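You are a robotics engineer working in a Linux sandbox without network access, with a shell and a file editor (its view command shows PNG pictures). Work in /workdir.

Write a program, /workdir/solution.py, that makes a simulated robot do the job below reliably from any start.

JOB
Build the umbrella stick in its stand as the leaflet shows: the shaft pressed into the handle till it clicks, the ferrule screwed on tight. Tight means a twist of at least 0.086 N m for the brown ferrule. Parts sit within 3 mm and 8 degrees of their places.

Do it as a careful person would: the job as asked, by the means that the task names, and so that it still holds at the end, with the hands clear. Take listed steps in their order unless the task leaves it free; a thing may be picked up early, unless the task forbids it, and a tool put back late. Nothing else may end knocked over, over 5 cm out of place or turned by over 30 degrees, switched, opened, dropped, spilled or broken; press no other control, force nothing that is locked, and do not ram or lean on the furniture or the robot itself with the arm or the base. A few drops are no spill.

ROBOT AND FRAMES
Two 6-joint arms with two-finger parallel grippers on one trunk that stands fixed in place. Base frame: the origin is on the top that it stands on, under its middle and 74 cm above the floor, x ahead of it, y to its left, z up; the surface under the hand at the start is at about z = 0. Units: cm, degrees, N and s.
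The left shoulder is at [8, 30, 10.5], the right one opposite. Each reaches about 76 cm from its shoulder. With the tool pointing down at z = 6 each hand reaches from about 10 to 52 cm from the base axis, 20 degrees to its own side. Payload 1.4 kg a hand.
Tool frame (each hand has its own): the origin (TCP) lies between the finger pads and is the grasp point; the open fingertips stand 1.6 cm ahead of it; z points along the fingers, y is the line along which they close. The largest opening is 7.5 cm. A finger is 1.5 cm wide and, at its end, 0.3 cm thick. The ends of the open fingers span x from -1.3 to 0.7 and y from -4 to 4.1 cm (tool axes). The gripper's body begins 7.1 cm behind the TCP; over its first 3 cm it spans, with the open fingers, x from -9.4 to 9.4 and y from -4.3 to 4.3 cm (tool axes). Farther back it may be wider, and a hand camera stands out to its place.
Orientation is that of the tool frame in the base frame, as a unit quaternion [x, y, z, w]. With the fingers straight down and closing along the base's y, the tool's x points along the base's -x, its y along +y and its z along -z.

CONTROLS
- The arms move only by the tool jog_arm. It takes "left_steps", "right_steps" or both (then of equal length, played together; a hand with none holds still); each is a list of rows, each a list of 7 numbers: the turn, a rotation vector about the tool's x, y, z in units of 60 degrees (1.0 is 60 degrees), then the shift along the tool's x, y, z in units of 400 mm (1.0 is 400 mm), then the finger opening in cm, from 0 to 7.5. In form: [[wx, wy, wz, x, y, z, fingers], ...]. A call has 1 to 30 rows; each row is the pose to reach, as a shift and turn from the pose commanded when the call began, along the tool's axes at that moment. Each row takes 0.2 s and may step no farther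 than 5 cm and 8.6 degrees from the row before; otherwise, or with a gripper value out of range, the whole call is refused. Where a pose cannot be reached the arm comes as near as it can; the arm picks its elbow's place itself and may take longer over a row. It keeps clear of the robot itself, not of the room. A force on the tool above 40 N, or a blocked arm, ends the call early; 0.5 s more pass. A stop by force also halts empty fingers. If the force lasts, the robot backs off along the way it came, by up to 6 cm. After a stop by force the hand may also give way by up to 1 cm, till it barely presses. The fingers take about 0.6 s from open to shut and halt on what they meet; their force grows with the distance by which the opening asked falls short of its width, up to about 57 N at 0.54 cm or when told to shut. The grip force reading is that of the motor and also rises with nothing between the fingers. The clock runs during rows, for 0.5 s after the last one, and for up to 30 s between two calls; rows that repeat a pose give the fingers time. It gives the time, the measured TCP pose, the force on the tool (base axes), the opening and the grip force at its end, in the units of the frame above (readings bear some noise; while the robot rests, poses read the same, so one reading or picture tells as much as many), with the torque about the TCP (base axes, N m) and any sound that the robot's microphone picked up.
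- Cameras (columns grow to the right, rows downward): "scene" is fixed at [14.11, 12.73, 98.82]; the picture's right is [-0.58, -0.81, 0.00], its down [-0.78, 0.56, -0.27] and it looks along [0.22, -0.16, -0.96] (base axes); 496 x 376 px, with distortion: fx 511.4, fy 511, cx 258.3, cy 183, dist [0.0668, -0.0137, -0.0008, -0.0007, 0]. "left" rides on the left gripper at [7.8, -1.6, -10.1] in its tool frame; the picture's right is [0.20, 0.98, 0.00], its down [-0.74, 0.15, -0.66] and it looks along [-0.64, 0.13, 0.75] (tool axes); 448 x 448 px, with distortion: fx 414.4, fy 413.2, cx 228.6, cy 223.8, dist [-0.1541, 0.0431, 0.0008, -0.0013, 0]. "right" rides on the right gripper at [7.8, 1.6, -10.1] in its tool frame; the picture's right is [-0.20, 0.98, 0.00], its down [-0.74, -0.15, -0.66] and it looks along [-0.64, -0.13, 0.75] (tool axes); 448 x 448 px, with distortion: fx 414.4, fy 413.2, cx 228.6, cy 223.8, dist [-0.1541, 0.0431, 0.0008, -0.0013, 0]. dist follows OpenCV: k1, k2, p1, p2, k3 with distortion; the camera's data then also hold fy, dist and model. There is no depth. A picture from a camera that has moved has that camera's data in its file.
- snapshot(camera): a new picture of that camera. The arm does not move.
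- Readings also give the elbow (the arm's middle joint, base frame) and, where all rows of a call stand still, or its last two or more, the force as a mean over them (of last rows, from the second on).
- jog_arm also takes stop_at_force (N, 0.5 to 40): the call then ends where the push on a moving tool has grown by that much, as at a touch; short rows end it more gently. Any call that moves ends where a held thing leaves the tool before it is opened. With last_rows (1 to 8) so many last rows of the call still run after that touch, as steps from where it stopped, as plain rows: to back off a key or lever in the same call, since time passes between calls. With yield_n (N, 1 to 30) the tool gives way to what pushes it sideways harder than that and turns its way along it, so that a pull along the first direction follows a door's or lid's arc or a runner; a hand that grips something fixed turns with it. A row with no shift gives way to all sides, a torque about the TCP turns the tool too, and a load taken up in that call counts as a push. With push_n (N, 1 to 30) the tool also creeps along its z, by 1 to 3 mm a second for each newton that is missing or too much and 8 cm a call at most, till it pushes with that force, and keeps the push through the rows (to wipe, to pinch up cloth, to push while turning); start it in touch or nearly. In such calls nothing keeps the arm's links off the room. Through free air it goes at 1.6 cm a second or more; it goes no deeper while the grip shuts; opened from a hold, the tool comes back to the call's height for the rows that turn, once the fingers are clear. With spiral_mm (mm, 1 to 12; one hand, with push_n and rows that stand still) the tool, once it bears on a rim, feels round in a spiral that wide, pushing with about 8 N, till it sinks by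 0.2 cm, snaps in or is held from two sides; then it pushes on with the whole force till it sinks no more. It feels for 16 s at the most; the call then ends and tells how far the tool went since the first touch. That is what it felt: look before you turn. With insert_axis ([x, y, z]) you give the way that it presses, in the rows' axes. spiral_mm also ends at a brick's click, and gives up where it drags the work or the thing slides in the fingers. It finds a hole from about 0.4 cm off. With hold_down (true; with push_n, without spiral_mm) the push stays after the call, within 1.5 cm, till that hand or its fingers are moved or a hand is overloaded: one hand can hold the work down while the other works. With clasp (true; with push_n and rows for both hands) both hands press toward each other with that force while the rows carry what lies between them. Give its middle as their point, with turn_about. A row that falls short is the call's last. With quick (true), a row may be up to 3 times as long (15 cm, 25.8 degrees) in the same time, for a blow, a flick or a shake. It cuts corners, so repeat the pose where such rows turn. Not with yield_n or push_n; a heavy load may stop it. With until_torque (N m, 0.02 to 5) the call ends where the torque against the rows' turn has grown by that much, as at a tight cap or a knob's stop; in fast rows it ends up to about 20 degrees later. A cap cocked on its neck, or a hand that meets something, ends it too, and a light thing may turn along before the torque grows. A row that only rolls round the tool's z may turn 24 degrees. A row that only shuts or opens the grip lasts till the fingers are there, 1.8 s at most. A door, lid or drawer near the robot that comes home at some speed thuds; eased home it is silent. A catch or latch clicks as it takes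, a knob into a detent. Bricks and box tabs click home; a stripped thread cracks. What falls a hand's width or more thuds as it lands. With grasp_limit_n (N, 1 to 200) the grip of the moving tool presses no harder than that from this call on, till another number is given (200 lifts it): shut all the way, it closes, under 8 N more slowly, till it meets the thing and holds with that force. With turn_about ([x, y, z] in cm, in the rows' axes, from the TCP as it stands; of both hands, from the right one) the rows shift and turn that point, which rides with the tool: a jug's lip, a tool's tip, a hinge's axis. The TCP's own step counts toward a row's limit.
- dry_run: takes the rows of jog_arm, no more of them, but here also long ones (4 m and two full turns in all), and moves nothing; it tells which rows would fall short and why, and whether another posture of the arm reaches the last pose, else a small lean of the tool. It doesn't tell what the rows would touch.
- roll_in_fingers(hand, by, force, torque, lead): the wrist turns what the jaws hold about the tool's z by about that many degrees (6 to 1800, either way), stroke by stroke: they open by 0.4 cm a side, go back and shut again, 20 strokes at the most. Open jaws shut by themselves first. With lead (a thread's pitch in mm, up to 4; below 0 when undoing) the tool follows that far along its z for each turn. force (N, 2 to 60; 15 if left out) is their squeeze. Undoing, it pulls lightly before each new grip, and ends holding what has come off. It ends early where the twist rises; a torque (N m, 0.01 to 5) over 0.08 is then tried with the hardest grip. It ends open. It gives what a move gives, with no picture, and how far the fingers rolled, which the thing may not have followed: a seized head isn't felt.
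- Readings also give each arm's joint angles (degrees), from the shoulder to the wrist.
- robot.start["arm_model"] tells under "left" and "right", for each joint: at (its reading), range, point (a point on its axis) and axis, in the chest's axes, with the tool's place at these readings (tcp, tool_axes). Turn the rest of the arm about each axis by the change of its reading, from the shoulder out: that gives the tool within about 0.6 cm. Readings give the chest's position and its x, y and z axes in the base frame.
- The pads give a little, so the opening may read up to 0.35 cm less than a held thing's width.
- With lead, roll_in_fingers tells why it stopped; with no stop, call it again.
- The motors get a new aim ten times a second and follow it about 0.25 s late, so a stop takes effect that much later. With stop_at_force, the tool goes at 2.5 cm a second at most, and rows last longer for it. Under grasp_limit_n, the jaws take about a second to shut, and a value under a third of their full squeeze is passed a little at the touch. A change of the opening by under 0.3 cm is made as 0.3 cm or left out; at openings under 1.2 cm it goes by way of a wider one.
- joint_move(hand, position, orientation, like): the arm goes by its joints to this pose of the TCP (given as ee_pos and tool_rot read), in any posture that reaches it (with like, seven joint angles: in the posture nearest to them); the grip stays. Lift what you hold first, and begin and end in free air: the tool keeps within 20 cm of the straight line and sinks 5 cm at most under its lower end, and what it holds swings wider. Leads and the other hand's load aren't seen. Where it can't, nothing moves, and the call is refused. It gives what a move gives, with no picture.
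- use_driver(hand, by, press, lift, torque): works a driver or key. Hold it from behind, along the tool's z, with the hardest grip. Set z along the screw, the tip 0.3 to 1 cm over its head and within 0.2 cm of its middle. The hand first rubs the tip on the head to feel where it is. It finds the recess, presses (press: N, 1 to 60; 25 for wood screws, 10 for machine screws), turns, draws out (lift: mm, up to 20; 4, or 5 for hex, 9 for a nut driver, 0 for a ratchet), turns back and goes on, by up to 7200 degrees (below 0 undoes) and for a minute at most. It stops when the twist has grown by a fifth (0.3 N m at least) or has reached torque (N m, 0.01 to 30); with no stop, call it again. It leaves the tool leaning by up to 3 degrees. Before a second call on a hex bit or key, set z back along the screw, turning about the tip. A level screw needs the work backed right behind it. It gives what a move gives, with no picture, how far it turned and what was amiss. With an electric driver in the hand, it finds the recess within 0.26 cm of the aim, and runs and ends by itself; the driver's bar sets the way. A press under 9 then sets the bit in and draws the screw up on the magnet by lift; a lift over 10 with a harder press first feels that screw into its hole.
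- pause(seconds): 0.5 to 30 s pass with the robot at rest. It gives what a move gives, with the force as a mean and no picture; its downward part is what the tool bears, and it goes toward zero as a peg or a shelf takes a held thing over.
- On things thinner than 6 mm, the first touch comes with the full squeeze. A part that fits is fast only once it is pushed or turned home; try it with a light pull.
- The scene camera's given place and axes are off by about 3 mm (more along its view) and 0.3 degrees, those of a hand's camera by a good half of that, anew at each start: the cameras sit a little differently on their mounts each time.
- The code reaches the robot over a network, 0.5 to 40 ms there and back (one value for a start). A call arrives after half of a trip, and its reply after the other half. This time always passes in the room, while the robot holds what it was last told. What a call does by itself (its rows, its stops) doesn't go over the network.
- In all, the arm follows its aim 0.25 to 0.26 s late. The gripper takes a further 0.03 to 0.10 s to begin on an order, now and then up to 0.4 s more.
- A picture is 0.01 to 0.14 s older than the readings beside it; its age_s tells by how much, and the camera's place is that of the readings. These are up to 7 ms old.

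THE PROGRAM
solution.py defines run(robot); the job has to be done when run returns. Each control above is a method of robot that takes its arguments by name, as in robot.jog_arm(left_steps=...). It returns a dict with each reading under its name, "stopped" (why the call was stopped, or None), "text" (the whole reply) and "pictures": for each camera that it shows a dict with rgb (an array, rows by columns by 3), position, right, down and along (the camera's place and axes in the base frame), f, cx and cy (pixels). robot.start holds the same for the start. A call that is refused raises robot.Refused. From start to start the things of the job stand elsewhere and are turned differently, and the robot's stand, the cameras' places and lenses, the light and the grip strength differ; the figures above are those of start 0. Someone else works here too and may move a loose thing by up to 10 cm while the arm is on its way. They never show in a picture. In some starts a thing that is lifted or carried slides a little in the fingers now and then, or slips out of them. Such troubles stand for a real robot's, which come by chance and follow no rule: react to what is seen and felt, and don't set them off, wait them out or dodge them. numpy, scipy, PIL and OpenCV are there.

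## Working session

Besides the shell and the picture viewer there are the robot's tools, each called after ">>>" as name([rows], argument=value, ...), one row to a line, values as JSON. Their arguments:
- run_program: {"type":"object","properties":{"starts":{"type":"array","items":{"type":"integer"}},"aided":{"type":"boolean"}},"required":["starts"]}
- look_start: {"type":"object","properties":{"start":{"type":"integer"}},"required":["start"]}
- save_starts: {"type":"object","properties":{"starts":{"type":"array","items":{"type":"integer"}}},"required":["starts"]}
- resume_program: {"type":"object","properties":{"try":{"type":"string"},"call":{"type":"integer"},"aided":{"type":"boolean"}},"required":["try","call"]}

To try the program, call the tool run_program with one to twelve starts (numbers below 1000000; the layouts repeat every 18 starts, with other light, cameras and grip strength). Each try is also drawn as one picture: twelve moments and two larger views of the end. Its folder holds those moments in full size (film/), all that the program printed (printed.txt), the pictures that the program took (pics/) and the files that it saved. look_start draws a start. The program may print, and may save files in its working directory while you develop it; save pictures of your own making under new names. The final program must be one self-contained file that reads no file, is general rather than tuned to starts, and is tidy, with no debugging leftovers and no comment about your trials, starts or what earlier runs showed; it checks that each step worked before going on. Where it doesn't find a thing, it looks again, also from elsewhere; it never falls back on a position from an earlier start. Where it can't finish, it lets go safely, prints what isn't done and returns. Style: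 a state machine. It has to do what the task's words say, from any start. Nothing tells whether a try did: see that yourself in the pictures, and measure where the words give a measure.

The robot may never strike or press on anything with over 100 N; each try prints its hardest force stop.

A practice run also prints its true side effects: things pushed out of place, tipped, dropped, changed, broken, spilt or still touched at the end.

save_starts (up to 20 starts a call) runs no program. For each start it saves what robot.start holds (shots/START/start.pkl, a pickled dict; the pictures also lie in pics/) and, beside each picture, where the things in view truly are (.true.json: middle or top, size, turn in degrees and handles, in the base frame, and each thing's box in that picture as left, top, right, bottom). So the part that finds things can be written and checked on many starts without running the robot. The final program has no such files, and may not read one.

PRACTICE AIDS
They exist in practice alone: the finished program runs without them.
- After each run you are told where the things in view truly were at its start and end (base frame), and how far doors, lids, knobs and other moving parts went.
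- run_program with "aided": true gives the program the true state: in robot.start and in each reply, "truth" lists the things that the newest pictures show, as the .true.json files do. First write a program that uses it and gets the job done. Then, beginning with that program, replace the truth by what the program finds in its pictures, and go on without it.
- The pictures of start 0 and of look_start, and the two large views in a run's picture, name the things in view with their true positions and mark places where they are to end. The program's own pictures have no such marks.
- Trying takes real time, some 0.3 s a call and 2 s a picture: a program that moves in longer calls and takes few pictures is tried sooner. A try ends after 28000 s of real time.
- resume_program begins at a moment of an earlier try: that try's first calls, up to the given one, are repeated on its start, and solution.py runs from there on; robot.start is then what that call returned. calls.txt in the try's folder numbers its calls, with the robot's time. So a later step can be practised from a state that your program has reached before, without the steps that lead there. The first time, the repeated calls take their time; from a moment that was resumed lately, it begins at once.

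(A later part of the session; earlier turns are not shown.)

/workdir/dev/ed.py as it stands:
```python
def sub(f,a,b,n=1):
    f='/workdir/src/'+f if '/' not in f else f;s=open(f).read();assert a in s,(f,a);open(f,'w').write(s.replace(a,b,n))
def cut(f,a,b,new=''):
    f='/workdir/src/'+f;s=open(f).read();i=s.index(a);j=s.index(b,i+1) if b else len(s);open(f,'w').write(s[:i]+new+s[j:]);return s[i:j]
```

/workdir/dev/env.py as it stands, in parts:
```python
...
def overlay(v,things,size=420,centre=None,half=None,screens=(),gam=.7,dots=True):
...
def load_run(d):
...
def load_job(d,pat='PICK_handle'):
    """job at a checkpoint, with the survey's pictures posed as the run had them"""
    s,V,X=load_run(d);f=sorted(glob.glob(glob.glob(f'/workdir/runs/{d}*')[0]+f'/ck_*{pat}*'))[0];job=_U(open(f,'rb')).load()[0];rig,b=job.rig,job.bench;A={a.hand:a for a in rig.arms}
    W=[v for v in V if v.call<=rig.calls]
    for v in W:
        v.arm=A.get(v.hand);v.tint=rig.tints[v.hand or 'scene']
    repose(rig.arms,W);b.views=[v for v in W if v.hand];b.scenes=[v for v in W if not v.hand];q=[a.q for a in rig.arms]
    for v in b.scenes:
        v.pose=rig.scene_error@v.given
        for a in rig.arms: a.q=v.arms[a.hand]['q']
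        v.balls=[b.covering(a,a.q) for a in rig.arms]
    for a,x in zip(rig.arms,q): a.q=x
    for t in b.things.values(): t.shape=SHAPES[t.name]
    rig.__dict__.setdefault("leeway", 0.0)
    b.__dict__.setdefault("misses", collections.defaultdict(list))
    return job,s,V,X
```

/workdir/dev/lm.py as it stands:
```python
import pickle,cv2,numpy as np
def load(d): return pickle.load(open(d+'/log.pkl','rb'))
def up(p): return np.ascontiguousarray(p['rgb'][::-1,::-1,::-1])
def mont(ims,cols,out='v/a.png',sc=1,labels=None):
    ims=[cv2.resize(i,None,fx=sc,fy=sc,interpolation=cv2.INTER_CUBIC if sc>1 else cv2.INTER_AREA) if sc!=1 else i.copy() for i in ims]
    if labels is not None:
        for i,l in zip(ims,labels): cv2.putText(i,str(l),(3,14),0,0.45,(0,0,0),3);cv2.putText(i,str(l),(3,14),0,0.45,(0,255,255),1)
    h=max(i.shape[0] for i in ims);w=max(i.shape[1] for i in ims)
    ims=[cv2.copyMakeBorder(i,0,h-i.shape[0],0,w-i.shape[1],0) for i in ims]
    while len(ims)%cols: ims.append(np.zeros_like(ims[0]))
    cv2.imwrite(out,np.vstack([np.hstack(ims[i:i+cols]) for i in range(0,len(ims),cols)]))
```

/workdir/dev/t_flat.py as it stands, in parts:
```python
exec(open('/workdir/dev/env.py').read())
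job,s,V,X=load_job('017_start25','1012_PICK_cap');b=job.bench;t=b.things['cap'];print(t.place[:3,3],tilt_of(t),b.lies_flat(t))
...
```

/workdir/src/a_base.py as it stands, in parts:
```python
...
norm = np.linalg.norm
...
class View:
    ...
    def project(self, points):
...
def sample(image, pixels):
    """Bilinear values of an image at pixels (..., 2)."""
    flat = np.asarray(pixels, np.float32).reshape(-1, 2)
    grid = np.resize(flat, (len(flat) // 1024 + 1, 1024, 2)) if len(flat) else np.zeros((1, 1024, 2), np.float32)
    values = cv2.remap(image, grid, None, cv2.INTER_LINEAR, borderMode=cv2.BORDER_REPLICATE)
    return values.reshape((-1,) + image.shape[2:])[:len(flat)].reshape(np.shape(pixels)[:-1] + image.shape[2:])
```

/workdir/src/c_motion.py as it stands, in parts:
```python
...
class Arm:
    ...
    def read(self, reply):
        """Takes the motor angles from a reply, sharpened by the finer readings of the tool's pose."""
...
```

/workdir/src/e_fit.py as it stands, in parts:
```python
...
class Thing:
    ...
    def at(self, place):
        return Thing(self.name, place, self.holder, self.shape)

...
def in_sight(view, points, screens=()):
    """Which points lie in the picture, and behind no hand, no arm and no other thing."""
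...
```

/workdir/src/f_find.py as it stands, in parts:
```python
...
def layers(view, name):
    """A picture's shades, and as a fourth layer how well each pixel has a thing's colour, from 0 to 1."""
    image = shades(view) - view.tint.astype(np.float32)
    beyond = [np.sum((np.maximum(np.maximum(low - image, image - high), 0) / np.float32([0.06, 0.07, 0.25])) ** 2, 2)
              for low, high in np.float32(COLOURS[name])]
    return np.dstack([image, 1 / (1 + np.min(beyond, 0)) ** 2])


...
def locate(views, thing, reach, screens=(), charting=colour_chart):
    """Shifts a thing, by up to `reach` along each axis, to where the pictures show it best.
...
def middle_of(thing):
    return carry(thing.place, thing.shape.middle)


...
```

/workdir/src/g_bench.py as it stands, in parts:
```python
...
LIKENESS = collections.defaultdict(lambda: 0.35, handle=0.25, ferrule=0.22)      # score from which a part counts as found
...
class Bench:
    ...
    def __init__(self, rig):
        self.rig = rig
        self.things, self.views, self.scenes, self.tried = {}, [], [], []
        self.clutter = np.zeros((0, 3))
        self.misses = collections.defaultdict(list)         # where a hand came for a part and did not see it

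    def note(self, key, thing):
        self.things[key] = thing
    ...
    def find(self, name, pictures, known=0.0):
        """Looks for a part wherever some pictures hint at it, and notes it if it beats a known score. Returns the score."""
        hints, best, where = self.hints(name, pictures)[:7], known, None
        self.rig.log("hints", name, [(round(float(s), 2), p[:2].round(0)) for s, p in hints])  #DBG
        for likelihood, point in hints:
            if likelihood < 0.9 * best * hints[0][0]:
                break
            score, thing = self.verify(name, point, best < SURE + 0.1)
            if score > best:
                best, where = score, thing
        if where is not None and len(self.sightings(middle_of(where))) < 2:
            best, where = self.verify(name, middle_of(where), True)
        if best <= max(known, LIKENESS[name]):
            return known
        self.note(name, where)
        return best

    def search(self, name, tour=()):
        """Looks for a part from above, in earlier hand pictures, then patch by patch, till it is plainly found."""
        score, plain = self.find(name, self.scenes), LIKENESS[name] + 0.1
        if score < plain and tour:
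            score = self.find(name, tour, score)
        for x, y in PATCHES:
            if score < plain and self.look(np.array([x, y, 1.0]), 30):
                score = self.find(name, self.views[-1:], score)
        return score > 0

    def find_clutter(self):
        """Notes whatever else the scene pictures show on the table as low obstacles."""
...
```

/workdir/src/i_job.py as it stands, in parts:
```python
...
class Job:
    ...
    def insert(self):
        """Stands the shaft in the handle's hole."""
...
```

```bash
cd /workdir; cat src/i_job.py | head -300
```

```text
# ---------------------------------------------------------------------------------- the job

State = enum.Enum("State", "WAKE SURVEY NEXT FIND PICK SET_ASIDE SEAT INSERT PRESS THREAD SCREW CHECK REGRIP RECOVER FINISH")
MOUNTING = {"handle": State.SEAT, "shaft": State.INSERT}
FASTENING = {"shaft": State.PRESS, "ferrule": State.SCREW}
SEEN = collections.defaultdict(lambda: 0.43, ferrule=0.35)       # score from which a part counts as seen on the stand
TIGHT = 0.086               # N m that the ferrule needs
SURPLUS = 0.07              # N m by which the measured twists of the last strokes have to pass that in all
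PATIENCE = 7                # troubles that are put up with for one part


class Job:
    """The state machine. Each state is the method of its name and returns the state that follows."""

    def __init__(self, robot):
        self.rig = Rig(robot)
        self.bench = Bench(self.rig)
        self.planner = Planner(self.rig, self.bench)
        self.todo, self.name = list(PARTS), None
        self.arm, self.direct = self.rig.right, True
        self.target = None
        self.at_stand = self.joined = self.fastened = False
        self.troubles, self.set_asides, self.cramped = (collections.Counter() for _ in range(3))
        self.unseen, self.doubts = set(), []

    def work(self, state=State.WAKE):
        while state is not None:
            self.rig.log("==", state.name, self.name)  #DBG
            self.rig.tag = f"{state.name} {self.name}"  #DBG
            if hasattr(self.rig, "calls"): _checkpoint(self, state)  #DBG
            if STOP_AFTER and STOP_AFTER == (state.name, self.name): return  #DBG
            try:
                state = getattr(self, state.name.lower())()
            except Exception as trouble:
                self.rig.log("TROUBLE", trouble, "" if isinstance(trouble, Trouble) else __import__("traceback").format_exc())  #DBG
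                print(f"{(self.name or 'survey').capitalize()}: {trouble}.")
                self.troubles[self.name] += 1
                state = State.RECOVER if self.troubles[self.name] <= PATIENCE else State.FINISH

    # -- getting to know the table

    def wake(self):
        """Lifts both hands straight up, clear of anything that may stand near them, and finds the stand and the boards."""
        self.rig.reset()
        self.bench.things.clear()
        first = self.bench.scene()
        for arm in self.rig.arms:
            x, y, z = arm.tool[:3, 3]
            path = [arm.chain.motors(pose([x, y, h], leaning(0, np.interp(h, [13, 16, 25], [0, 14, 40]))), -3)
                    for h in np.linspace(z + 1, 25, 12)]
            if z < 20 and lean_of(arm.tool) < 10:
                self.rig.follow(arm, [q for q in path if q is not None], 1.5)
                self.rig.regain(arm)
        self.rig.obstacles["shaft"] = [prism(pose([35, 0, 0]), (20, 34), top=18.6)]
        self.bench.overview(first)
        self.bench.find_fixtures(thorough=bool(self.troubles))
        return State.SURVEY

    def survey(self):
        """Calibrates the arms and finds every part."""
        bench = self.bench
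        bench.calibrate()
        tour = list(bench.views)
        if not bench.find_holder():
            raise Trouble("the shaft is not to be seen")
        for name in SEARCH_ORDER:
            bench.search(name, tour)
        bench.find_clutter()
        return State.NEXT

    def next(self):
        """Chooses the next part; first comes any that lies so that the stick would bar the way to it."""
        if not self.todo:
            return State.FINISH
        self.name, self.direct = self.todo[0], True
        self.at_stand = self.joined = self.fastened = False
        for name in self.todo[2:] if "shaft" in self.todo else ():
            thing = self.bench.things.get(name)
            if thing and tilt_of(thing) > 20 and not self.set_asides[name] and not self.planner.will_be_free(thing):
                self.set_asides[name] += 1
                if self.planner.grasp(thing, False):
                    self.name, self.direct = name, False
                    break
        return State.PICK if self.name in self.bench.things else State.FIND

    def find(self):
        """Looks for a part that is not where it was: from above first, then with the hands' cameras."""
        bench, name = self.bench, self.name
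        bench.overview()
        bench.follow_boards()
        bench.forget(name)
        if name == "shaft" and bench.find_holder() or bench.search(name):
            self.direct = name == self.todo[0]
            bench.find_clutter()
            return State.PICK
        if name not in self.unseen:
            raise Trouble("it is not to be seen")
        return self.take_on_trust()

    # -- taking a part and putting it down

    def glance(self, arm, thing, reach):
        """Corrects a resting part's bearing from one picture. Returns whether the picture shows it."""
        view, screens = self.rig.snapshot(arm), self.bench.screens(thing.name, middle_of(thing))
        before, camera, tilt = thing.place, view.pose, 1.0 if tilt_of(thing) > 3 else 1e-3
        score = [locate([view], thing, (span, span, span), screens)[0] for span in (reach, 0.25)][-1]
        self.rig.log("wall", right_wall([view], thing)) if thing.name in ("spring", "sleeve") else None  #DBG
        score *= right_wall([view], thing) ** 2
        fit([view], {thing: [1e-3, 1e-3, 1e-3, tilt, tilt, 3], view: [1e-3, 1e-3, 1e-3, 0.4, 0.4, 0.4]}, screens)
        shift = carry(camera @ inverse(view.pose), middle_of(thing)) - carry(before, thing.shape.middle)
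        shift -= unit(middle_of(thing) - view.eye) * (shift @ unit(middle_of(thing) - view.eye))
        self.rig.log("glance", _record("glance", [view], [thing]), round(score, 2), shift, turn_of(thing.place[:3, :3] @ before[:3, :3].T), _truth(self.rig, thing.name))  #DBG
        thing.place = moved(thing.place, carry(before, thing.shape.middle) + shift - middle_of(thing))
        return score > 0.14

    def make_room(self, thing):
        """Turns to the nearest loose neighbour of a part that no hand can get at."""
        near = [(norm(middle_of(other) - middle_of(thing)), name) for name, other in self.bench.things.items()
                if name in self.todo and name not in (thing.name, "shaft", *DISCS) and self.set_asides[name] < 2]
        for distance, name in sorted(near):
            if distance < 12 and self.planner.grasp(self.bench.things[name], False):
                self.set_asides[name] += 1
                self.name, self.direct = name, False
                return State.PICK
        self.bench.forget(thing.name)
        self.cramped[thing.name] += 1
        raise Trouble("no hand can get at it")

    def pick(self):
        """Takes the part: so that it can be mounted if that can be done, or else so as to set it aside."""
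        rig, name = self.rig, self.name
        thing, part = self.bench.things[name], PARTS[name]
        least, self.at_stand = max(0.1 - 0.2 * self.cramped[name], -0.5), self.bench.is_mounted(thing)
        rig.leeway = min(0.6 * self.cramped[name], 1.8)
        grasp = self.planner.grasp(thing, self.direct, least)
        if grasp is None and self.direct:
            grasp, self.direct = self.planner.grasp(thing, False, least), False
        if grasp is None:
            return self.make_room(thing)
        arm = self.arm = grasp.arm
        rig.log("grasp", arm.hand, self.direct, grasp.approach, "lean %.0f world %.0f az %.0f open %.1f" % (lean_of(grasp.hold), lean_of(thing.place @ grasp.hold), azimuth_of(thing.place @ grasp.hold), grasp.opening), thing.place[:3, 3])  #DBG
        self.bench.park(rig.other(arm))
        rig.set_grip(arm, grasp.approach)
        rig.travel(arm, arm.chain.motors(moved(thing.place @ grasp.hold, grasp.rise), 0.5))
        expected = middle_of(thing)
        for share, reach in ((0.7, 0.6), (0.35, 0.5)):
            rig.slide(arm, moved(thing.place @ grasp.hold, share * grasp.rise), 0.8)
            if not (self.glance(arm, thing, reach) and norm(middle_of(thing) - expected) < 1.3 or self.at_stand):
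                self.bench.misses[name].append(expected)
                raise Trouble("it is not where it was seen")
            if arm.grip > grasp.opening:
                rig.set_grip(arm, grasp.opening)
        goal = thing.place @ grasp.hold
        rig.slide(arm, goal, 0.5)
        rig.settle(arm, goal, TIP, (0.12, 0.12, 1.5, 2.0), tries=8)
        if self.bench.lies_flat(thing):
            self.sink(0.45, arm.tool[:3, 3])
        rig.squeeze(arm, part.squeeze)
        rig.log("gripped", arm.opening, STATES[-1][1][arm.hand][4])  #DBG
        if abs(arm.opening - part.width + 0.05) > 0.3:
            raise Trouble("the fingers did not close on it")
        held = arm.load = Thing(name, inverse(arm.tool) @ thing.place, arm)
        axis = held.place[:3, 2]
        held.place = moved(held.place, rotation=swing(axis, axis * [1, 0, 1]), about=carry(held.place, UP * part.grip))
        held.place[1, 3] = 0
        self.bench.forget(name)
        self.unseen.discard(name)
        rig.draw(arm, LIFT[name] * UP, 0.6)
        view = rig.snapshot(arm)  #DBG
        rig.log("lifted", _record("lifted", [view], [held]), arm.opening, round(locate([view], held.at(held.place), (0.4, 0.2, 0.4))[0], 2), _truth(rig, name))  #DBG
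        self.check_hold()
        return MOUNTING.get(name, State.THREAD) if self.direct else State.SET_ASIDE

    def check_hold(self):
        if self.arm.opening < max(PARTS[self.name].width - 0.9, 0.35):
            self.arm.load = None
            raise Trouble("it slipped out of the fingers")

    def let_go(self, spare=1.4):
        """Opens the fingers and draws the hand away: backward from the stand, upward from the table."""
        rig, arm = self.rig, self.arm
        rig.set_grip(arm, min(OPEN, PARTS[self.name].width + spare))
        arm.load, tool = None, arm.tool
        rig.draw(arm, backward(tool) if self.at_stand else 4.5 * UP - 2 * tool[:3, 2], 0.8)

    def put_down(self):
        """Sets the held part on a free spot of the table, and returns that spot."""
        rig, arm = self.rig, self.arm
        place = self.planner.resting_place(arm)
        goal = release_pose(arm.load, place)
        rig.log("resting place", place[:3, 3], place[:3, 2], lean_of(goal))  #DBG
        self.bench.park(rig.other(arm))
        self.bench.mind_clutter(place[:3, 3])
        rig.travel(arm, arm.chain.motors(moved(goal, 6 * UP), 0.5))
        self.at_stand = False
        self.check_hold()
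        rig.slide(arm, moved(goal, 0.8 * UP), 0.6)
        rig.slide(arm, moved(goal, -0.2 * UP), 0.3, learn=False)
        self.let_go()
        self.bench.note(self.name, Thing(self.name, place))
        return middle_of(self.bench.things[self.name])

    def set_aside(self):
        """Puts the part where it is easier to take, and looks at how it has come to rest."""
        bench, name = self.bench, self.name
        self.set_asides[name] += 1
        if self.set_asides[name] > PATIENCE:
            return State.FINISH
        point = self.put_down()
        bench.views, bench.tried = [], []
        score, thing = bench.verify(name, point, True)
        if score < LIKENESS[name]:
            raise Trouble("it did not stay where it was put")
        bench.note(name, thing)
        return State.NEXT

    # -- bringing a part to the stand

    def mounted(self, *more):
        """The things that are in the stand, and some more, each where it belongs."""
        stand = self.bench.things["stand"].place
        return [Thing(name, stand @ pose(UP * part.seat)) for name, part in PARTS.items() if name not in self.todo or name in more]

    def built(self):
        """What the next part goes into or onto, as one thing with the stand's frame."""
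        stand, names = self.bench.things["stand"], [thing.name for thing in self.mounted()]
        names = [name for name in names[1:] if name != "spring"] or names
        lofts = [loft + UP * PARTS[name].seat for name in names for loft in SHAPES[name].lofts]
        return Thing("stand", stand.place, shape=Shape(*(lofts or stand.shape.lofts)))

    def foot(self):
        return (self.arm.tool @ self.arm.load.place)[:3, 3]

    def height(self):
        """How high the held part's foot is in the stand."""
        return carry(inverse(self.target.place), self.foot())[2]

    def mate(self, level, offset=(0, 0, 0)):
        """The tool pose that has the held part in line with the target, its foot at a level."""
        held, target = self.arm.load, self.target.place
        now = (self.arm.tool @ held.place)[:3, :3]
        rotation = swing(now[:, 2], target[:3, 2]) @ now
        if self.name == "handle":
            rotation = spin(2, wrap(heading(target[:3, 0]) - heading(rotation[:, 0]), 90)) @ rotation
        return pose(carry(target, UP * level) + offset, rotation) @ inverse(held.place)

    def bring(self):
        """Carries the part over the stand, and sets the other hand's camera to watch it meet its target."""
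        rig, arm, helper, level = self.rig, self.arm, self.rig.other(self.arm), MOUTHS[self.name]
        self.target, hold = self.built(), inverse(arm.load.place)
        self.bench.mind_clutter(self.target.place[:3, 3])
        stances = (self.planner.stance(arm, self.name, hold, caution) for caution in (1.0, 0.4))
        stance = next((stance for stance in stances if stance is not None), None)
        if stance is None:
            self.direct = False
            raise Trouble("it sits in the fingers so that it cannot be brought to the stand")
        rig.travel(arm, arm.chain.motors(moved(stance, UP * (level + HOVER[self.name])) @ hold, 0.5))
        self.check_hold()
        self.at_stand = True
        working = arm.chain.motors(moved(stance, UP * level) @ hold, 0.5)
        bearing, point = azimuth_of(stance @ hold) - 90 * arm.chain.side, stance[:3, 3] + UP * (level + 0.5)
        helper.grip = OPEN
        rig.travel(helper, self.bench.vantage(helper, point, bearing, 50 if level > 10 else 38, 20, working)[1])
        for gap in np.arange(HOVER[self.name] - 1.6, 0, -2.3):
            self.measure(0.8)
            rig.slide(arm, self.mate(level + gap), 0.5)

    def measure(self, reach=0.3):
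        """Finds the held part and its target in both hands' pictures."""
        rig, held, target = self.rig, self.arm.load, self.target
        self.check_hold()
        views = [rig.snapshot(self.arm), rig.snapshot(rig.other(self.arm))]
        before = held.place, target.place  #DBG
        target.shape.middle = UP * self.height()
        score = track(views, held, target, reach)
        rig.log("measure", _record("measure", views, [held, target]), round(score, 2), "held", held.place[:3, 3] - before[0][:3, 3], turn_of(held.place[:3, :3] @ before[0][:3, :3].T)[1].round(1), "target", carry(target.place, UP * self.height()) - carry(before[1], UP * self.height()), (target.place[:2, 2] * 57.3).round(1),  #DBG
                "rel", carry(inverse(target.place), self.foot()), "tilt %.1f" % angle_between((self.arm.tool @ held.place)[:3, 2], target.place[:3, 2]), _truth(rig, held.name))  #DBG
        if score < 0.12:
            raise Trouble("it is not to be seen in the fingers")
        if norm((target.place - self.bench.things["stand"].place) @ [*target.shape.middle, 1]) > 1.6:
            raise Trouble("the cameras lost sight of the stick")

    def course(self, point):
        """How a point of the hand moves for each cm that it rises by the shoulder alone."""
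        way = self.arm.chain.twists(self.arm.links, point)[:3, 1]
        return way / way[2]

    def line_up(self, level, gap, play, offset):
        """Brings the foot to a gap over a level, so that sinking by the shoulder alone takes it into its target.

        A part that will not go there rests on something, and is lifted for a better look.
        """
        arm = self.arm
        within = np.array([play, 0.6 * gap, 1.3, 1.5 if self.name == "handle" else 10])
        for attempt in range(5):
            self.measure(0.6 if attempt == 0 else 0.3)
            course, foot = self.course(self.foot()), arm.load.place[:3, 3]
            goal = self.mate(level, offset + gap * course)
```

```bash
cd /workdir; cat src/i_job.py | sed -n 300,580p; grep -v "  verify" runs/033_start390/log.txt | grep -i -e spring | head -24 | cut -c1-200; grep "verify spring" runs/033_start390/log.txt | cut -c1-150 | head -20
```

```text
            goal = self.mate(level, offset + gap * course)
            if self.rig.settle(arm, goal, foot, within * (1.3 + 0.15 * attempt), course, 0) <= 1:
                return
            if self.rig.settle(arm, goal, foot, within, course, 8) > 7:
                self.rig.slide(arm, moved(arm.tool, 1.8 * UP), 0.4, learn=False)

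    def sink(self, depth, point):
        """Lowers a point of the hand by the shoulder alone, which moves it straighter than all joints together do."""
        arm = self.arm
        q = arm.q  #DBG
        aims, slope = np.tile(arm.q + arm.rest, (6, 1)), arm.chain.twists(arm.links, point)[2, 1]
        aims[:, 1] = arm.q[1] + arm.lag[1, 1] - depth / slope * np.array([0.3, 0.55, 0.8, 1, 1, 1])
        self.rig.send(arm, aims)
        self.rig.log("sank", round(depth, 2), "dq", arm.q - q, arm.force)  #DBG

    def enter(self, level, play):
        """Gets the part's foot past an edge at a level; when it catches, lifts it and aims anew, a little beside."""
        for attempt in range(6):
            offset = 0.5 * play * min(attempt, 4) * spin(2, 137 * attempt)[:, 0]
            self.line_up(level, 0.45 if self.name in ("shaft", "spring") else 0.33, play, offset)
            upright = self.target.place
            self.sink(self.height() - level + 0.85, self.foot())
            self.measure(0.8)
            height, beside = self.height(), norm(carry(inverse(self.target.place), self.foot())[:2])
            self.target.place = upright
            self.rig.log("enter", attempt, "depth %.2f beside %.2f" % (level - height, beside))  #DBG
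            if height < level - 0.35 and (beside < 0.33 or self.joined):
                self.joined = True
                return True
            self.rig.slide(self.arm, self.mate(level + 0.55), 0.3, learn=False)
        return False

    def lower(self, level):
        """Leads the part down along its target step by step; where it binds, tries again a little beside."""
        rig, binds = self.rig, 0
        while self.height() > level + 0.35 and binds < 4:
            start, upright = self.height(), self.target.place
            goal = max(level, start - (1.2 if binds else 1.8))
            rig.slide(self.arm, self.mate(goal), 0.4, learn=False)
            rig.log("lowered", "%.2f for %.2f" % (self.height(), goal), carry(inverse(upright), self.foot())[:2])  #DBG
            if self.height() > goal + min(0.6, 0.6 * (start - goal)):
                binds += 1
                self.measure(0.8)
                self.joined = self.height() < MOUTHS[self.name] - 0.6
                self.target.place = upright
                if not self.joined:
                    raise Trouble("it catches at the very start")
                relieved = self.mate(self.height() + 0.3, 0.12 * spin(2, 137 * binds)[:, 0])
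                rig.slide(self.arm, relieved, 0.3, learn=False)
                rig.settle(self.arm, relieved, self.arm.load.place[:3, 3], (0.1, 0.2, 1.3, 3.0), tries=5)

    # -- mounting

    def seat(self):
        """Sets the handle into the stand's socket."""
        self.bring()
        if not self.enter(SOCKET_RIM, 0.08):
            raise Trouble("it does not go into the socket")
        self.lower(PARTS["handle"].seat - 0.1)
        self.let_go()
        return State.CHECK

    def insert(self):
        """Stands the shaft in the handle's hole."""
        self.bring()
        if not self.enter(HANDLE_TOP, 0.05):
            raise Trouble("it does not go into the handle")
        self.lower(PARTS["shaft"].seat + 0.1)
        self.rig.set_grip(self.arm, 3.0)
        self.arm.load = None
        return State.PRESS

    def press(self):
        """Takes the shaft higher up with the hand nearly upright, and presses it straight down till it clicks."""
        rig, arm, base = self.rig, self.arm, self.target.place[:3, 3]
        azimuth = heading(base - arm.chain.base)
        tools = [pose(base + UP * z - leaning(azimuth, lean) @ (0, 0, 0.3), leaning(azimuth, lean))
                 for z, lean in ((12.3, 55), (14.8, 40), (14.8, 28), (14.0, 15))]
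        for tool in tools[:-1]:
            rig.slide(arm, tool, 1.0)
        rig.heard = ""
        for strongest in (24, 30, 36):
            rig.slide(arm, tools[-1], 1.0)
            rig.settle(arm, tools[-1], within=(0.12, 0.3, 1.0, 3.0), tries=5)
            rig.squeeze(arm, 200)
            if arm.opening < 0.4:
                raise Trouble("it does not stand in the handle")
            q, top = arm.q, arm.tool[2, 3]
            per_newton = -deg(arm.chain.twists(arm.links, base + 5 * UP)[2]) / 100 / STIFFNESS
            for force in np.linspace(6, strongest, 6):
                aim = q + arm.rest + per_newton * force
                rig.send(arm, [(arm.aim + aim) / 2, aim, aim])
                rig.log("press", force, (top - arm.tool[2, 3]).round(2), arm.force)  #DBG
                if rig.clicked() or arm.tool[2, 3] < top - 1.0:
                    break
            rig.send(arm, np.linspace(arm.aim, arm.q + arm.rest, 5)[1:])
            rig.set_grip(arm, 3.0)
            if rig.clicked():
                break
        else:
            self.doubts.append("the shaft gave no click")
        self.fastened = True
        for tool in tools[-2:0:-1]:
            rig.slide(arm, tool, 1.0)
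        self.let_go(2.2)
        return State.CHECK

    def thread(self):
        """Puts a part over the shaft's tip and leads it down as far as the hand can follow."""
        part = PARTS[self.name]
        self.bring()
        if not self.enter(SHAFT_TIP, 0.05 if part.seat > SHAFT_STEP else 0.07):
            raise Trouble("it does not go over the tip")
        if self.name == "ferrule":
            self.rig.set_grip(self.arm, 3.8)
            self.arm.load = None
            return State.SCREW
        if part.seat < SHAFT_STEP:
            self.lower(SHAFT_STEP + 0.6)
        if part.seat > SHAFT_STEP or self.enter(SHAFT_STEP, 0.04):
            room = 7.1 / max(np.cos(rad(lean_of(self.arm.tool))), 0.1)
            self.lower(max(part.seat + 0.8, SHAFT_TIP - room - part.grip, 10.0))
        self.let_go()
        return State.CHECK

    def swing_round(self, azimuth, speed, sink=0.0):
        """Swings the hand about the stick's axis, to an azimuth that counts from the line to its shoulder."""
        arm, centre = self.arm, carry(self.target.place, UP * (PARTS["ferrule"].seat + 0.1 - sink))
        radial = heading(centre - arm.chain.base)
        now = wrap(azimuth_of(arm.tool) - radial)
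        path = [arm.chain.motors(pose(centre) @ hold_on("ferrule", radial + a, 40), 0)
                for a in np.linspace(now, azimuth, int(abs(azimuth - now) / 5) + 2)[1:]]
        if any(q is None for q in path):
            raise Trouble("the hand cannot swing round the stick")
        self.rig.follow(arm, path, speed, learn=False)
        return arm.torque[2] + np.cross(arm.tool[:3, 3] - centre, arm.force)[2] / 100

    def stroke(self, squeeze, stops=(10, -10, -30, -45)):
        """Turns the ferrule on by a quarter, unless it slips in the fingers. Returns the mean torque at some stops."""
        self.swing_round(45, 4.0)
        self.rig.squeeze(self.arm, squeeze)
        if self.arm.opening < 1.0:
            self.joined = False
            raise Trouble("it is not on the tip")
        torques = [self.swing_round(azimuth, 3.0, 0.35) for azimuth in stops]
        self.rig.snapshot(self.arm) if len(stops) > 1 else None  #DBG
        self.rig.log("stroke", squeeze, np.array(torques), np.mean(torques).round(3), STATES[-1][1][self.arm.hand][4], _truth(self.rig, "ferrule"), _truth(self.rig, "shaft"))  #DBG
        self.rig.set_grip(self.arm, 3.8)
        return np.mean(torques)

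    def screw(self):
        """Screws the ferrule on. The fingers are the torque limiter, and the twist is what they bear beyond free running."""
        rig, arm = self.rig, self.arm
        self.bench.park(rig.other(arm))
        rig.slide(arm, pose(carry(self.target.place, UP * (PARTS["ferrule"].seat + 0.4))) @ hold_on("ferrule", azimuth_of(arm.tool), 40))
        for _ in range(9):
            self.stroke(8, [-45])
        free = np.mean([self.stroke(8) for _ in range(4)])
        squeeze, twists, surplus = 36, [0.0], 0.0
        while surplus < SURPLUS and len(twists) < 24:
            twists.append(self.stroke(squeeze) - free)
            surplus = max(0.0, surplus + twists[-1] - TIGHT)
            if min(twists[-2:]) > 0.05 and np.mean(twists[-2:]) < TIGHT + SURPLUS / 5:
                squeeze = min(squeeze + 5, 66)
        print(f"Ferrule: twist {max(twists[-2:]):.2f} N m.")
        rig.log("twists", np.array(twists))  #DBG
        if surplus < SURPLUS:
            self.doubts.append("the ferrule did not come tight")
        self.fastened = True
        self.swing_round(-8, 4.0)
        rig.squeeze(arm, 12)
        self.swing_round(4, 0.8, 0.4)
        rig.snapshot(arm), rig.log("turned back", _truth(rig, "ferrule"), _truth(rig, "shaft"))  #DBG
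        self.let_go()
        return State.CHECK

    # -- checking and recovering

    def seen_on_stand(self, views, level):
        """How clearly the best of some pictures shows the part on the stand's axis, its foot at a level."""
        scores = [0.0]
        for view in views:
            stick = self.built()
            thing = Thing(self.name, stick.place @ pose(UP * level))
            stick.shape.middle = UP * level + thing.shape.middle
            locate([view], stick, (0.8, 0.8, 0.3), [thing], edge_chart)
            edges, colour = (locate([view], thing.at(stick.place @ pose(UP * level)), (0.25,) * 3, [stick], charting)[0]
                             for charting in (edge_chart, colour_chart))
            scores.append(edges * colour ** 0.25)
        self.rig.log("on stand", round(level, 2), np.array(scores[1:]), _record("check", views, [thing, stick]), _truth(self.rig, self.name), _truth(self.rig, "handle"))  #DBG
        return max(scores)

    def check(self):
        """Looks whether the part has reached its seat; one that hangs higher up is taken off and put on again."""
        bench, name, seat = self.bench, self.name, PARTS[self.name].seat
        stand, threaded, self.joined = bench.things["stand"].place, self.joined and name not in MOUNTING, False
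        views, bench.views, bench.tried = [self.rig.snapshot(arm) for arm in self.rig.arms], [], []
        self.rig.obstacles["stick"] = [p for thing in self.mounted(name) for p in footprint(thing)]
        seated = self.seen_on_stand(views, seat)
        for _ in range(3):
            if seated < SEEN[name] and bench.look(carry(stand, UP * seat + SHAPES[name].middle), 24, 35):
                seated = max(seated, self.seen_on_stand(bench.views[-1:], seat))
        if seated >= SEEN[name]:
            return State.REGRIP if name in FASTENING and not self.fastened else self.tick_off()
        if self.fastened:
            return self.take_on_trust()
        low, high = {"handle": (1.4, SOCKET_RIM), "shaft": (4.4, HANDLE_TOP)}.get(name, (max(seat + 0.6, SHAFT_STEP), SHAFT_TIP))
        score, level = max((self.seen_on_stand(views + bench.views, level), level) for level in np.arange(low, high + 0.3, 0.5))
        if score > (max(seated + 0.08, 0.3) if threaded else SEEN[name]):
            bench.note(name, Thing(name, stand @ pose(UP * level)))
            self.troubles[name] += 1
            return State.PICK if self.troubles[name] <= PATIENCE else State.FINISH
        self.unseen.add(name)
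        raise Trouble("it is not to be seen on the stand")

    def take_on_trust(self):
        self.doubts.append(f"the {self.name} was let go on the stick but not seen there")
        return self.tick_off()

    def tick_off(self):
        self.todo.remove(self.name)
        self.bench.forget(self.name)
        return State.NEXT

    def regrip(self):
        """Brings the open fingers back round a part that stands in its place but is not yet fast."""
        rig, arm = self.rig, self.arm
        foot = carry(self.target.place, UP * (PARTS[self.name].seat + 0.4))
        tool = pose(foot) @ hold_on(self.name, heading(foot - arm.chain.base), 55 if self.name == "shaft" else 40)
        self.bench.park(rig.other(arm))
        rig.set_grip(arm, 3.8)
        rig.travel(arm, arm.chain.motors(moved(tool, backward(tool)), 0.5))
        rig.slide(arm, tool)
        self.joined = True
        return FASTENING[self.name]

    def recover(self):
        """Gets the hand free after a trouble, and chooses how to go on."""
        arm = self.arm
        if self.name is None:
            for arm in self.rig.arms:
                self.bench.park(arm)
            return State.WAKE
        if arm.load is not None:
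            self.check_hold()
        self.bench.park(self.rig.other(arm))
        if arm.load is None or self.joined:
            self.let_go()
            return State.CHECK if self.at_stand and self.name not in self.unseen else State.FIND
        self.rig.draw(arm, 2 * UP, 0.5)
        again = self.direct and (self.troubles[self.name] % 2 or self.name in ("shaft", *DISCS))
        return MOUNTING.get(self.name, State.THREAD) if again else State.SET_ASIDE

    def finish(self):
        """Lets go of whatever is held, takes the hands away, and says what is not done."""
        steps = [self.let_go if self.joined else self.put_down] * (self.arm.load is not None)
        steps += [functools.partial(self.rig.set_grip, self.arm, OPEN)] * (self.arm.grip < 1)
        for step in steps + [functools.partial(self.bench.park, arm) for arm in self.rig.arms]:
            try:
                step()
            except Exception as trouble:
                print(f"Clearing the hands: {trouble}.")
        undone = [f"the {name} is not on the stick" for name in self.todo] + self.doubts
        print(f"Not done: {'; '.join(undone)}." if undone else "The umbrella stick is built.")


def run(robot):
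    # DBG-BEGIN
    try:
        if RESUME:
            job, state = _resume(robot, RESUME)
            return job.work(state)
        return Job(robot).work()
    finally:
        _dump(robot)
    # DBG-END
    Job(robot).work()
[167 509s] hints spring [(0.43, array([ 47., -32.])), (0.43, array([ 45., -26.])), (0.38, array([  2., -29.])), (0.35, array([ 40., -31.])), (0.32, array([ 26., -33.])), (0.28, array([48.,  2.])), (0.
[169 522s] hints spring [(0.72, array([48., -9.])), (0.64, array([ 51., -11.])), (0.63, array([54., 30.])), (0.41, array([54., 27.])), (0.33, array([59., 42.])), (0.3, array([61., 35.])), (0.28, array
[171 544s] hints spring [(0.27, array([ 4., -5.])), (0.18, array([ 34., -37.])), (0.15, array([  1., -11.]))]
[173 553s] hints spring [(0.35, array([ 51., -11.])), (0.14, array([ 25., -36.]))]
[175 558s] hints spring [(0.59, array([ 51., -12.])), (0.58, array([49., -9.])), (0.13, array([ 44., -31.]))]
[177 564s] hints spring [(0.47, array([ 51., -12.]))]
[179 568s] hints spring [(0.57, array([ 52., -13.])), (0.31, array([19., 18.]))]
[181 577s] hints spring [(0.49, array([20., 18.]))]
[184 593s] hints spring [(0.48, array([ 9., 37.])), (0.32, array([10., 33.])), (0.3, array([19., 18.]))]
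[191 609s] hints spring [(0.28, array([49., 43.])), (0.12, array([53., 48.]))]
[196 626s] hints spring [(0.55, array([39.,  9.]))]
[198 632s] hints spring [(0.52, array([ 51., -11.])), (0.17, array([ 24., -38.])), (0.13, array([ 26., -36.]))]
[200 641s] hints spring [(0.2, array([37.,  0.])), (0.13, array([31., -0.]))]
[202 650s] hints spring [(0.24, array([ -3., -38.]))]
[212 682s] hints spring []
[214 685s] hints spring []
[218 697s] hints spring [(0.34, array([51., -9.])), (0.13, array([ 28., -28.]))]
[375 926s] == FIND spring
[381 947s] hints spring [(0.47, array([37., -4.])), (0.43, array([ 38., -28.])), (0.41, array([42., -6.])), (0.38, array([41., -4.])), (0.38, array([ 42., -24.])), (0.37, array([ 45., -31.])), (0.33, 
[399 989s] hints spring [(0.26, array([19., 18.])), (0.24, array([3., 5.])), (0.16, array([39.,  4.]))]
[411 1023s] hints spring [(0.49, array([48., -9.])), (0.32, array([36.,  1.]))]
[416 1038s] hints spring [(0.38, array([32.,  7.])), (0.27, array([25., 20.]))]
[421 1055s] hints spring [(0.47, array([61., 32.])), (0.15, array([38.,  4.]))]
[427 1067s] hints spring [(0.46, array([19., 18.])), (0.45, array([55., 31.])), (0.21, array([40.,  4.]))]
[167 509s]   verify spring [ 46.59 -31.98   0.6 ] 2 0.0 [ 45.2  -32.66   0.58] [-0.14 -0.8  -0.58]
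[167 509s]   verify spring [ 44.71 -25.57   0.6 ] 3 0.03 [ 45.59 -25.08   0.67] [-0.02  1.    0.06]
[167 509s]   verify spring [  1.89 -28.96   1.3 ] 1 0.04 [  3.29 -27.03   0.1 ] [-0.2  -0.95 -0.23]
[167 509s]   verify spring [ 40.39 -30.89   0.6 ] 3 0.01 [ 41.98 -29.29   0.42] [-0.5  -0.85 -0.16]
[167 509s]   verify spring [ 25.94 -32.79   0.6 ] 2 0.02 [ 25.15 -31.14   0.56] [ 0.09 -0.99 -0.07]
[167 509s]   verify spring [48.21  2.01  0.6 ] 2 0.01 [49.76  0.3   1.34] [ 0. -0.  1.]
[169 522s]   verify spring [40.98 11.46  0.6 ] 2 0.02 [39.79 10.2   0.37] [0.69 0.72 0.01]
[169 522s]   verify spring [  3.29 -27.03   0.1 ] 1 0.04 [  3.51 -25.44   0.27] [ 0.05 -1.    0.08]
[169 522s]   verify spring [48.41 -8.98  2.2 ] 3 0.28 [49.27 -9.64  2.02] [-0.78  0.59  0.21]
[169 522s]   verify spring [ 50.8  -11.13   0.6 ] 2 0.19 [ 49.89 -10.19   0.99] [0. 0. 1.]
[169 522s]   verify spring [54.34 30.37  1.3 ] 2 0.04 [55.5  30.83  0.3 ] [ 0.99  0.14 -0.03]
[169 522s]   verify spring [54.35 27.01  0.6 ] 2 0.02 [54.08 25.97  0.84] [ 0.11 -0.98 -0.19]
[169 522s]   verify spring [58.62 42.36  0.6 ] 2 0.01 [58.25 43.55  0.39] [-1.   -0.01  0.02]
[169 522s]   verify spring [60.57 35.2   1.3 ] 2 0.01 [61.57 33.7   1.64] [-0.  0.  1.]
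[169 522s]   verify spring [40.41  9.11  0.6 ] 2 0.03 [38.66  8.57  0.8 ] [ 0.99 -0.12 -0.07]
[171 544s]   verify spring [ 3.92 -5.01  0.6 ] 2 0.05 [ 2.67 -3.69  1.75] [-0.  0.  1.]
[171 544s]   verify spring [ 34.42 -36.73   0.6 ] 3 0.0 [ 34.82 -38.25   0.38] [0.11 0.98 0.16]
[171 544s]   verify spring [  0.7  -11.35   0.6 ] 3 0.0 [ -0.58 -11.7    1.67] [-0.  0.  1.]
[173 553s]   verify spring [ 50.86 -11.38   0.6 ] 2 0.22 [ 49.85 -10.18   1.06] [0. 0. 1.]
[173 553s]   verify spring [ 25.07 -36.11   0.6 ] 3 0.01 [ 23.9  -37.21   0.69] [ 0.42 -0.86 -0.29]
```

```bash
cd /workdir; sed -n '/FIND spring/,/THREAD spring/p' runs/033_start390/log.txt | grep -v "0\.0[0-9]* \[" | cut -c1-220 | head -40; python - <<'E'
import sys;sys.path.insert(0,'dev')
from env import *
s,V,X=load_run('033_start390')
print(X.keys())
T=X.get('T')
if T:
  for k,t in T.items(): print(k,t['centre'],t.get('tilt'))
E
```

```text
[375 926s] == FIND spring
[381 947s] fixture board 1 0.4 [ 39.5 -12.    0. ] 0 2
[381 947s] fixture board 2 0.39 [40.2  20.18  0.  ] 6 2
[381 947s] hints spring [(0.47, array([37., -4.])), (0.43, array([ 38., -28.])), (0.41, array([42., -6.])), (0.38, array([41., -4.])), (0.38, array([ 42., -24.])), (0.37, array([ 45., -31.])), (0.33, array([ 40., -31.]))
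[399 989s] hints spring [(0.26, array([19., 18.])), (0.24, array([3., 5.])), (0.16, array([39.,  4.]))]
[403 996s]   verify spring [19.12 17.78  1.3 ] 2 0.36 [19.42 17.92  1.22] [-0. -0.  1.]
[411 1023s] hints spring [(0.49, array([48., -9.])), (0.32, array([36.,  1.]))]
[414 1033s]   verify spring [48.14 -9.08  2.2 ] 2 0.17 [49.08 -9.86  1.41] [ 0.92 -0.39  0.02]
[416 1038s] hints spring [(0.38, array([32.,  7.])), (0.27, array([25., 20.]))]
[421 1055s] hints spring [(0.47, array([61., 32.])), (0.15, array([38.,  4.]))]
[427 1067s] hints spring [(0.46, array([19., 18.])), (0.45, array([55., 31.])), (0.21, array([40.,  4.]))]
[427 1067s]   verify spring [19.08 17.71  1.3 ] 2 0.35 [19.37 17.91  1.22] [0. 0. 1.]
[431 1082s] hints spring [(0.35, array([19., 18.])), (0.32, array([-3., 46.])), (0.32, array([-2., 41.]))]
[431 1082s]   verify spring [19.29 18.16  1.3 ] 2 0.35 [19.34 17.86  1.3 ] [0. 0. 1.]
[440 1115s] hints spring [(0.46, array([ 9., 37.])), (0.35, array([ 5., 46.])), (0.3, array([10., 33.]))]
[448 1137s]   verify spring [ 9.58 32.56  1.3 ] 2 0.14 [ 9.72 32.35  1.82] [0. 0. 1.]
[450 1145s] hints spring []
[452 1148s] hints spring [(0.2, array([55., 14.]))]
[458 1160s] hints spring [(0.2, array([37., -0.]))]
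[460 1165s] hints spring [(0.16, array([37., -0.])), (0.13, array([ 48., -29.]))]
[462 1170s] hints spring [(0.24, array([  3., -21.]))]
[474 1210s] hints spring []
[477 1215s] hints spring [(0.13, array([ 43., -30.]))]
[480 1228s] hints spring [(0.2, array([54., -9.]))]
[480 1228s] == PICK spring
[480 1228s] grasp right True 7.5 lean 38 world 38 az 67 open 2.9 [19.42 17.92 -0.08]
[484 1239s] wall 1.0
[484 1239s] glance 29 0.34 [-0.1   0.01 -0.06] [-0.  -0.   1.4] <19.2 17.6 1.3 t0 y178>
[487 1242s] wall 1.0
[487 1242s] glance 30 0.32 [ 0.06 -0.    0.05] [-0.    0.    2.53] <19.2 17.6 1.3 t0 y178>
[491 1249s] gripped 1.19 5.2
[493 1252s] lifted 31 1.19 0.4 <19.3 17.4 5.7 t1 y178>
[493 1252s] == THREAD spring
dict_keys(['nudges', 'fits', 'states', 'aims'])
```

```bash
cd /workdir; cat > dev/t_s.py <<'E'
import sys;sys.path.insert(0,'/workdir/dev')
from env import *
job,s,V,X=load_job('033_start390','PICK_spring')
b=job.bench;t=b.things['spring'];p=middle_of(t)
U=[v for v in b.views if norm(v.eye-p)<36 and in_sight(v,p[None])[0]]
ims=[];L=[]
for v in U[-8:]:
    sc=locate([v],t.at(t.place),(.3,.3,.3))[0];ims.append(overlay(v,[t],260,dots=False));px=v.project(p[None]);L.append('%d %s %.2f %s'%(v.index,v.hand[0],sc,sample(layers(v,'spring'),px)[0].round(2)))
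    print(L[-1],v.tint)
for v in b.scenes[-2:]: ims.append(overlay(v,[t],260,dots=False));L.append('scene')
mont(ims,5,labels=L)
E
OMP_NUM_THREADS=1 python dev/t_s.py | head -20
```

```text
79 l 0.42 [0.15 0.14 4.69 0.98] [-0.07 -0.06 -0.  ]
80 r 0.29 [0.12 0.09 4.48 1.  ] [ 0.04  0.02 -0.  ]
154 r 0.31 [0.15 0.11 4.61 0.97] [ 0.04  0.02 -0.  ]
155 r 0.41 [0.11 0.06 4.88 1.  ] [ 0.04  0.02 -0.  ]
161 r 0.29 [0.08 0.06 4.56 1.  ] [ 0.04  0.02 -0.  ]
165 l 0.51 [0.18 0.14 4.61 0.63] [-0.07 -0.06 -0.  ]
166 r 0.35 [0.18 0.14 4.55 0.61] [ 0.04  0.02 -0.  ]
169 r 0.30 [0.08 0.06 4.69 1.  ] [ 0.04  0.02 -0.  ]
```

View /workdir/v/a.png

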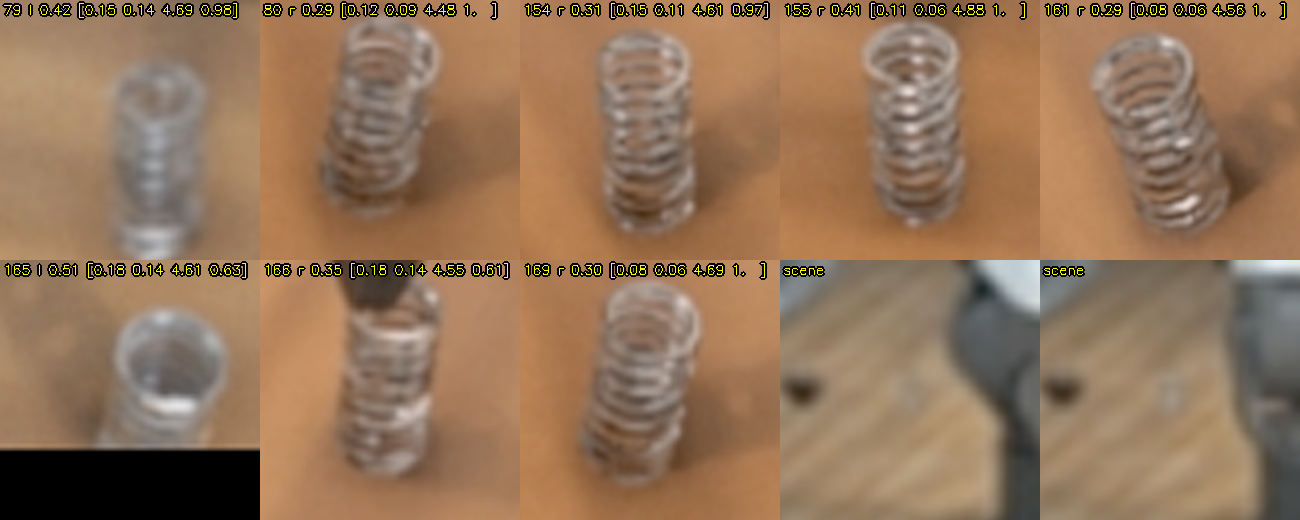

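```bash
cd /workdir; cat > dev/ver_stats.py <<'E'
import sys,glob,re,collections,numpy as np
T=collections.defaultdict(list);F=collections.defaultdict(list)
for d in sorted(sum((glob.glob(f'/workdir/runs/{p}*') for p in sys.argv[1:]),[])):
    L=open(d+'/log.txt').read().split('\n');truth=collections.defaultdict(list);name=None
    for l in L:
        m=re.search(r'== (\w+) (\w+)',l)
        if m: name=m[2]
        m=re.search(r'glance .*<([-\d.]+) ([-\d.]+)',l)
        if m: truth[name].append((float(m[1]),float(m[2])))
    best=collections.defaultdict(float);bad=collections.defaultdict(float)
    for l in L:
        if '== NEXT' in l: break
        m=re.search(r'verify (\w+) \[.*?\] (\d) ([\d.]+) \[(.*?)\]',l)
        if m and truth[m[1]] and m[2]!='1':
            p=np.array(m[4].split(),float)[:2];e=np.linalg.norm(np.array(truth[m[1]])-p,axis=1).min()
            if e<3: best[m[1]]=max(best[m[1]],float(m[3]))
            else: bad[m[1]]=max(bad[m[1]],float(m[3]))
    for n in best: T[n].append((best[n],d[-3:]))
    for n in bad: F[n].append((bad[n],d[-3:]))
for n in T: print(n,'true low',sorted(T[n])[:5],'median',np.median([a for a,_ in T[n]]),'false high',sorted(F[n])[::-1][:5])
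E
python dev/ver_stats.py 028 029 030 031 033 | sed "s/'//g" | head -12
```

```text
handle true low [(0.37, 372), (0.49, 333), (0.49, 359), (0.52, 324), (0.52, 366)] median 0.62 false high [(0.61, 321), (0.08, 318), (0.06, 372), (0.01, 390)]
rosette true low [(0.5, 390), (0.61, 318), (0.64, 336), (0.7, 371), (0.74, 357)] median 0.88 false high [(0.14, 318), (0.06, 390), (0.0, 372)]
washer true low [(0.51, 318), (0.73, 323), (0.77, 342), (0.77, 374), (0.78, 324)] median 0.85 false high [(0.25, 372), (0.18, 318), (0.17, 369), (0.08, 390)]
cup true low [(0.61, 367), (0.63, 342), (0.67, 352), (0.71, 323), (0.72, 373)] median 0.88 false high [(0.9, 359), (0.9, 326), (0.33, 369), (0.32, 324), (0.26, 342)]
ferrule true low [(0.33, 369), (0.36, 368), (0.39, 332), (0.5, 357), (0.53, 323)] median 0.64 false high [(0.17, 355), (0.1, 390), (0.08, 369), (0.06, 318), (0.02, 372)]
cap true low [(0.47, 337), (0.51, 325), (0.51, 390), (0.54, 327), (0.56, 361)] median 0.68 false high [(0.41, 318), (0.37, 337), (0.34, 353), (0.34, 340), (0.18, 327)]
runner true low [(0.27, 329), (0.56, 319), (0.57, 345), (0.59, 355), (0.59, 363)] median 0.69 false high [(0.77, 343), (0.77, 323), (0.72, 350), (0.64, 329), (0.6, 342)]
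notch true low [(0.41, 367), (0.52, 323), (0.58, 329), (0.59, 364), (0.6, 328)] median 0.66 false high [(0.72, 339), (0.67, 352), (0.6, 325), (0.41, 367), (0.32, 331)]
sleeve true low [(0.5, 318), (0.57, 336), (0.57, 346), (0.57, 364), (0.59, 372)] median 0.81 false high [(0.85, 368), (0.79, 356), (0.73, 330), (0.64, 354), (0.29, 369)]
spring true low [(0.33, 390), (0.52, 346), (0.55, 353), (0.6, 336), (0.6, 350)] median 0.775 false high [(0.72, 346), (0.71, 328), (0.52, 354), (0.31, 390), (0.19, 318)]
```

```bash
cd /workdir; python - <<'E'
import sys;sys.path.insert(0,'dev')
from ed import *
sub('g_bench.py','''        self.misses = collections.defaultdict(list)         # where a hand came for a part and did not see it
''','''        self.misses = collections.defaultdict(list)         # where a hand came for a part and did not see it
        self.in_vain = collections.Counter()                # searches for a part since it was last found
''')
sub('g_bench.py','''        if best <= max(known, LIKENESS[name]):
''','''        if best <= max(known, LIKENESS[name] * 0.8 ** min(self.in_vain[name], 2)):
''')
sub('g_bench.py','''                score = self.find(name, self.views[-1:], score)
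        return score > 0
''','''                score = self.find(name, self.views[-1:], score)
        self.in_vain[name] = 0 if score else self.in_vain[name] + 1
        return score > 0
''')
s=open('dev/env.py').read()
s=s.replace('''    b.__dict__.setdefault("misses"''','''    b.__dict__.setdefault("in_vain", collections.Counter())
    b.__dict__.setdefault("misses"''');open('dev/env.py','w').write(s)
E
python dev/build.py | head; grep -n "misses" src/y_debug.py | head; cp -r src /tmp/src_bak_034
```

```text
57:    job.bench.__dict__.setdefault("misses", collections.defaultdict(list))
```

```bash
cd /workdir; sed -i '57a\    job.bench.__dict__.setdefault("in_vain", collections.Counter())' src/y_debug.py; python dev/build.py | head; python -c "import ast;ast.parse(open('solution.py').read())"; df -h /workdir | tail -1; du -sh runs | head -1
```

```text
/dev/vda        252G   21G   61G  26% /
18G	runs
```

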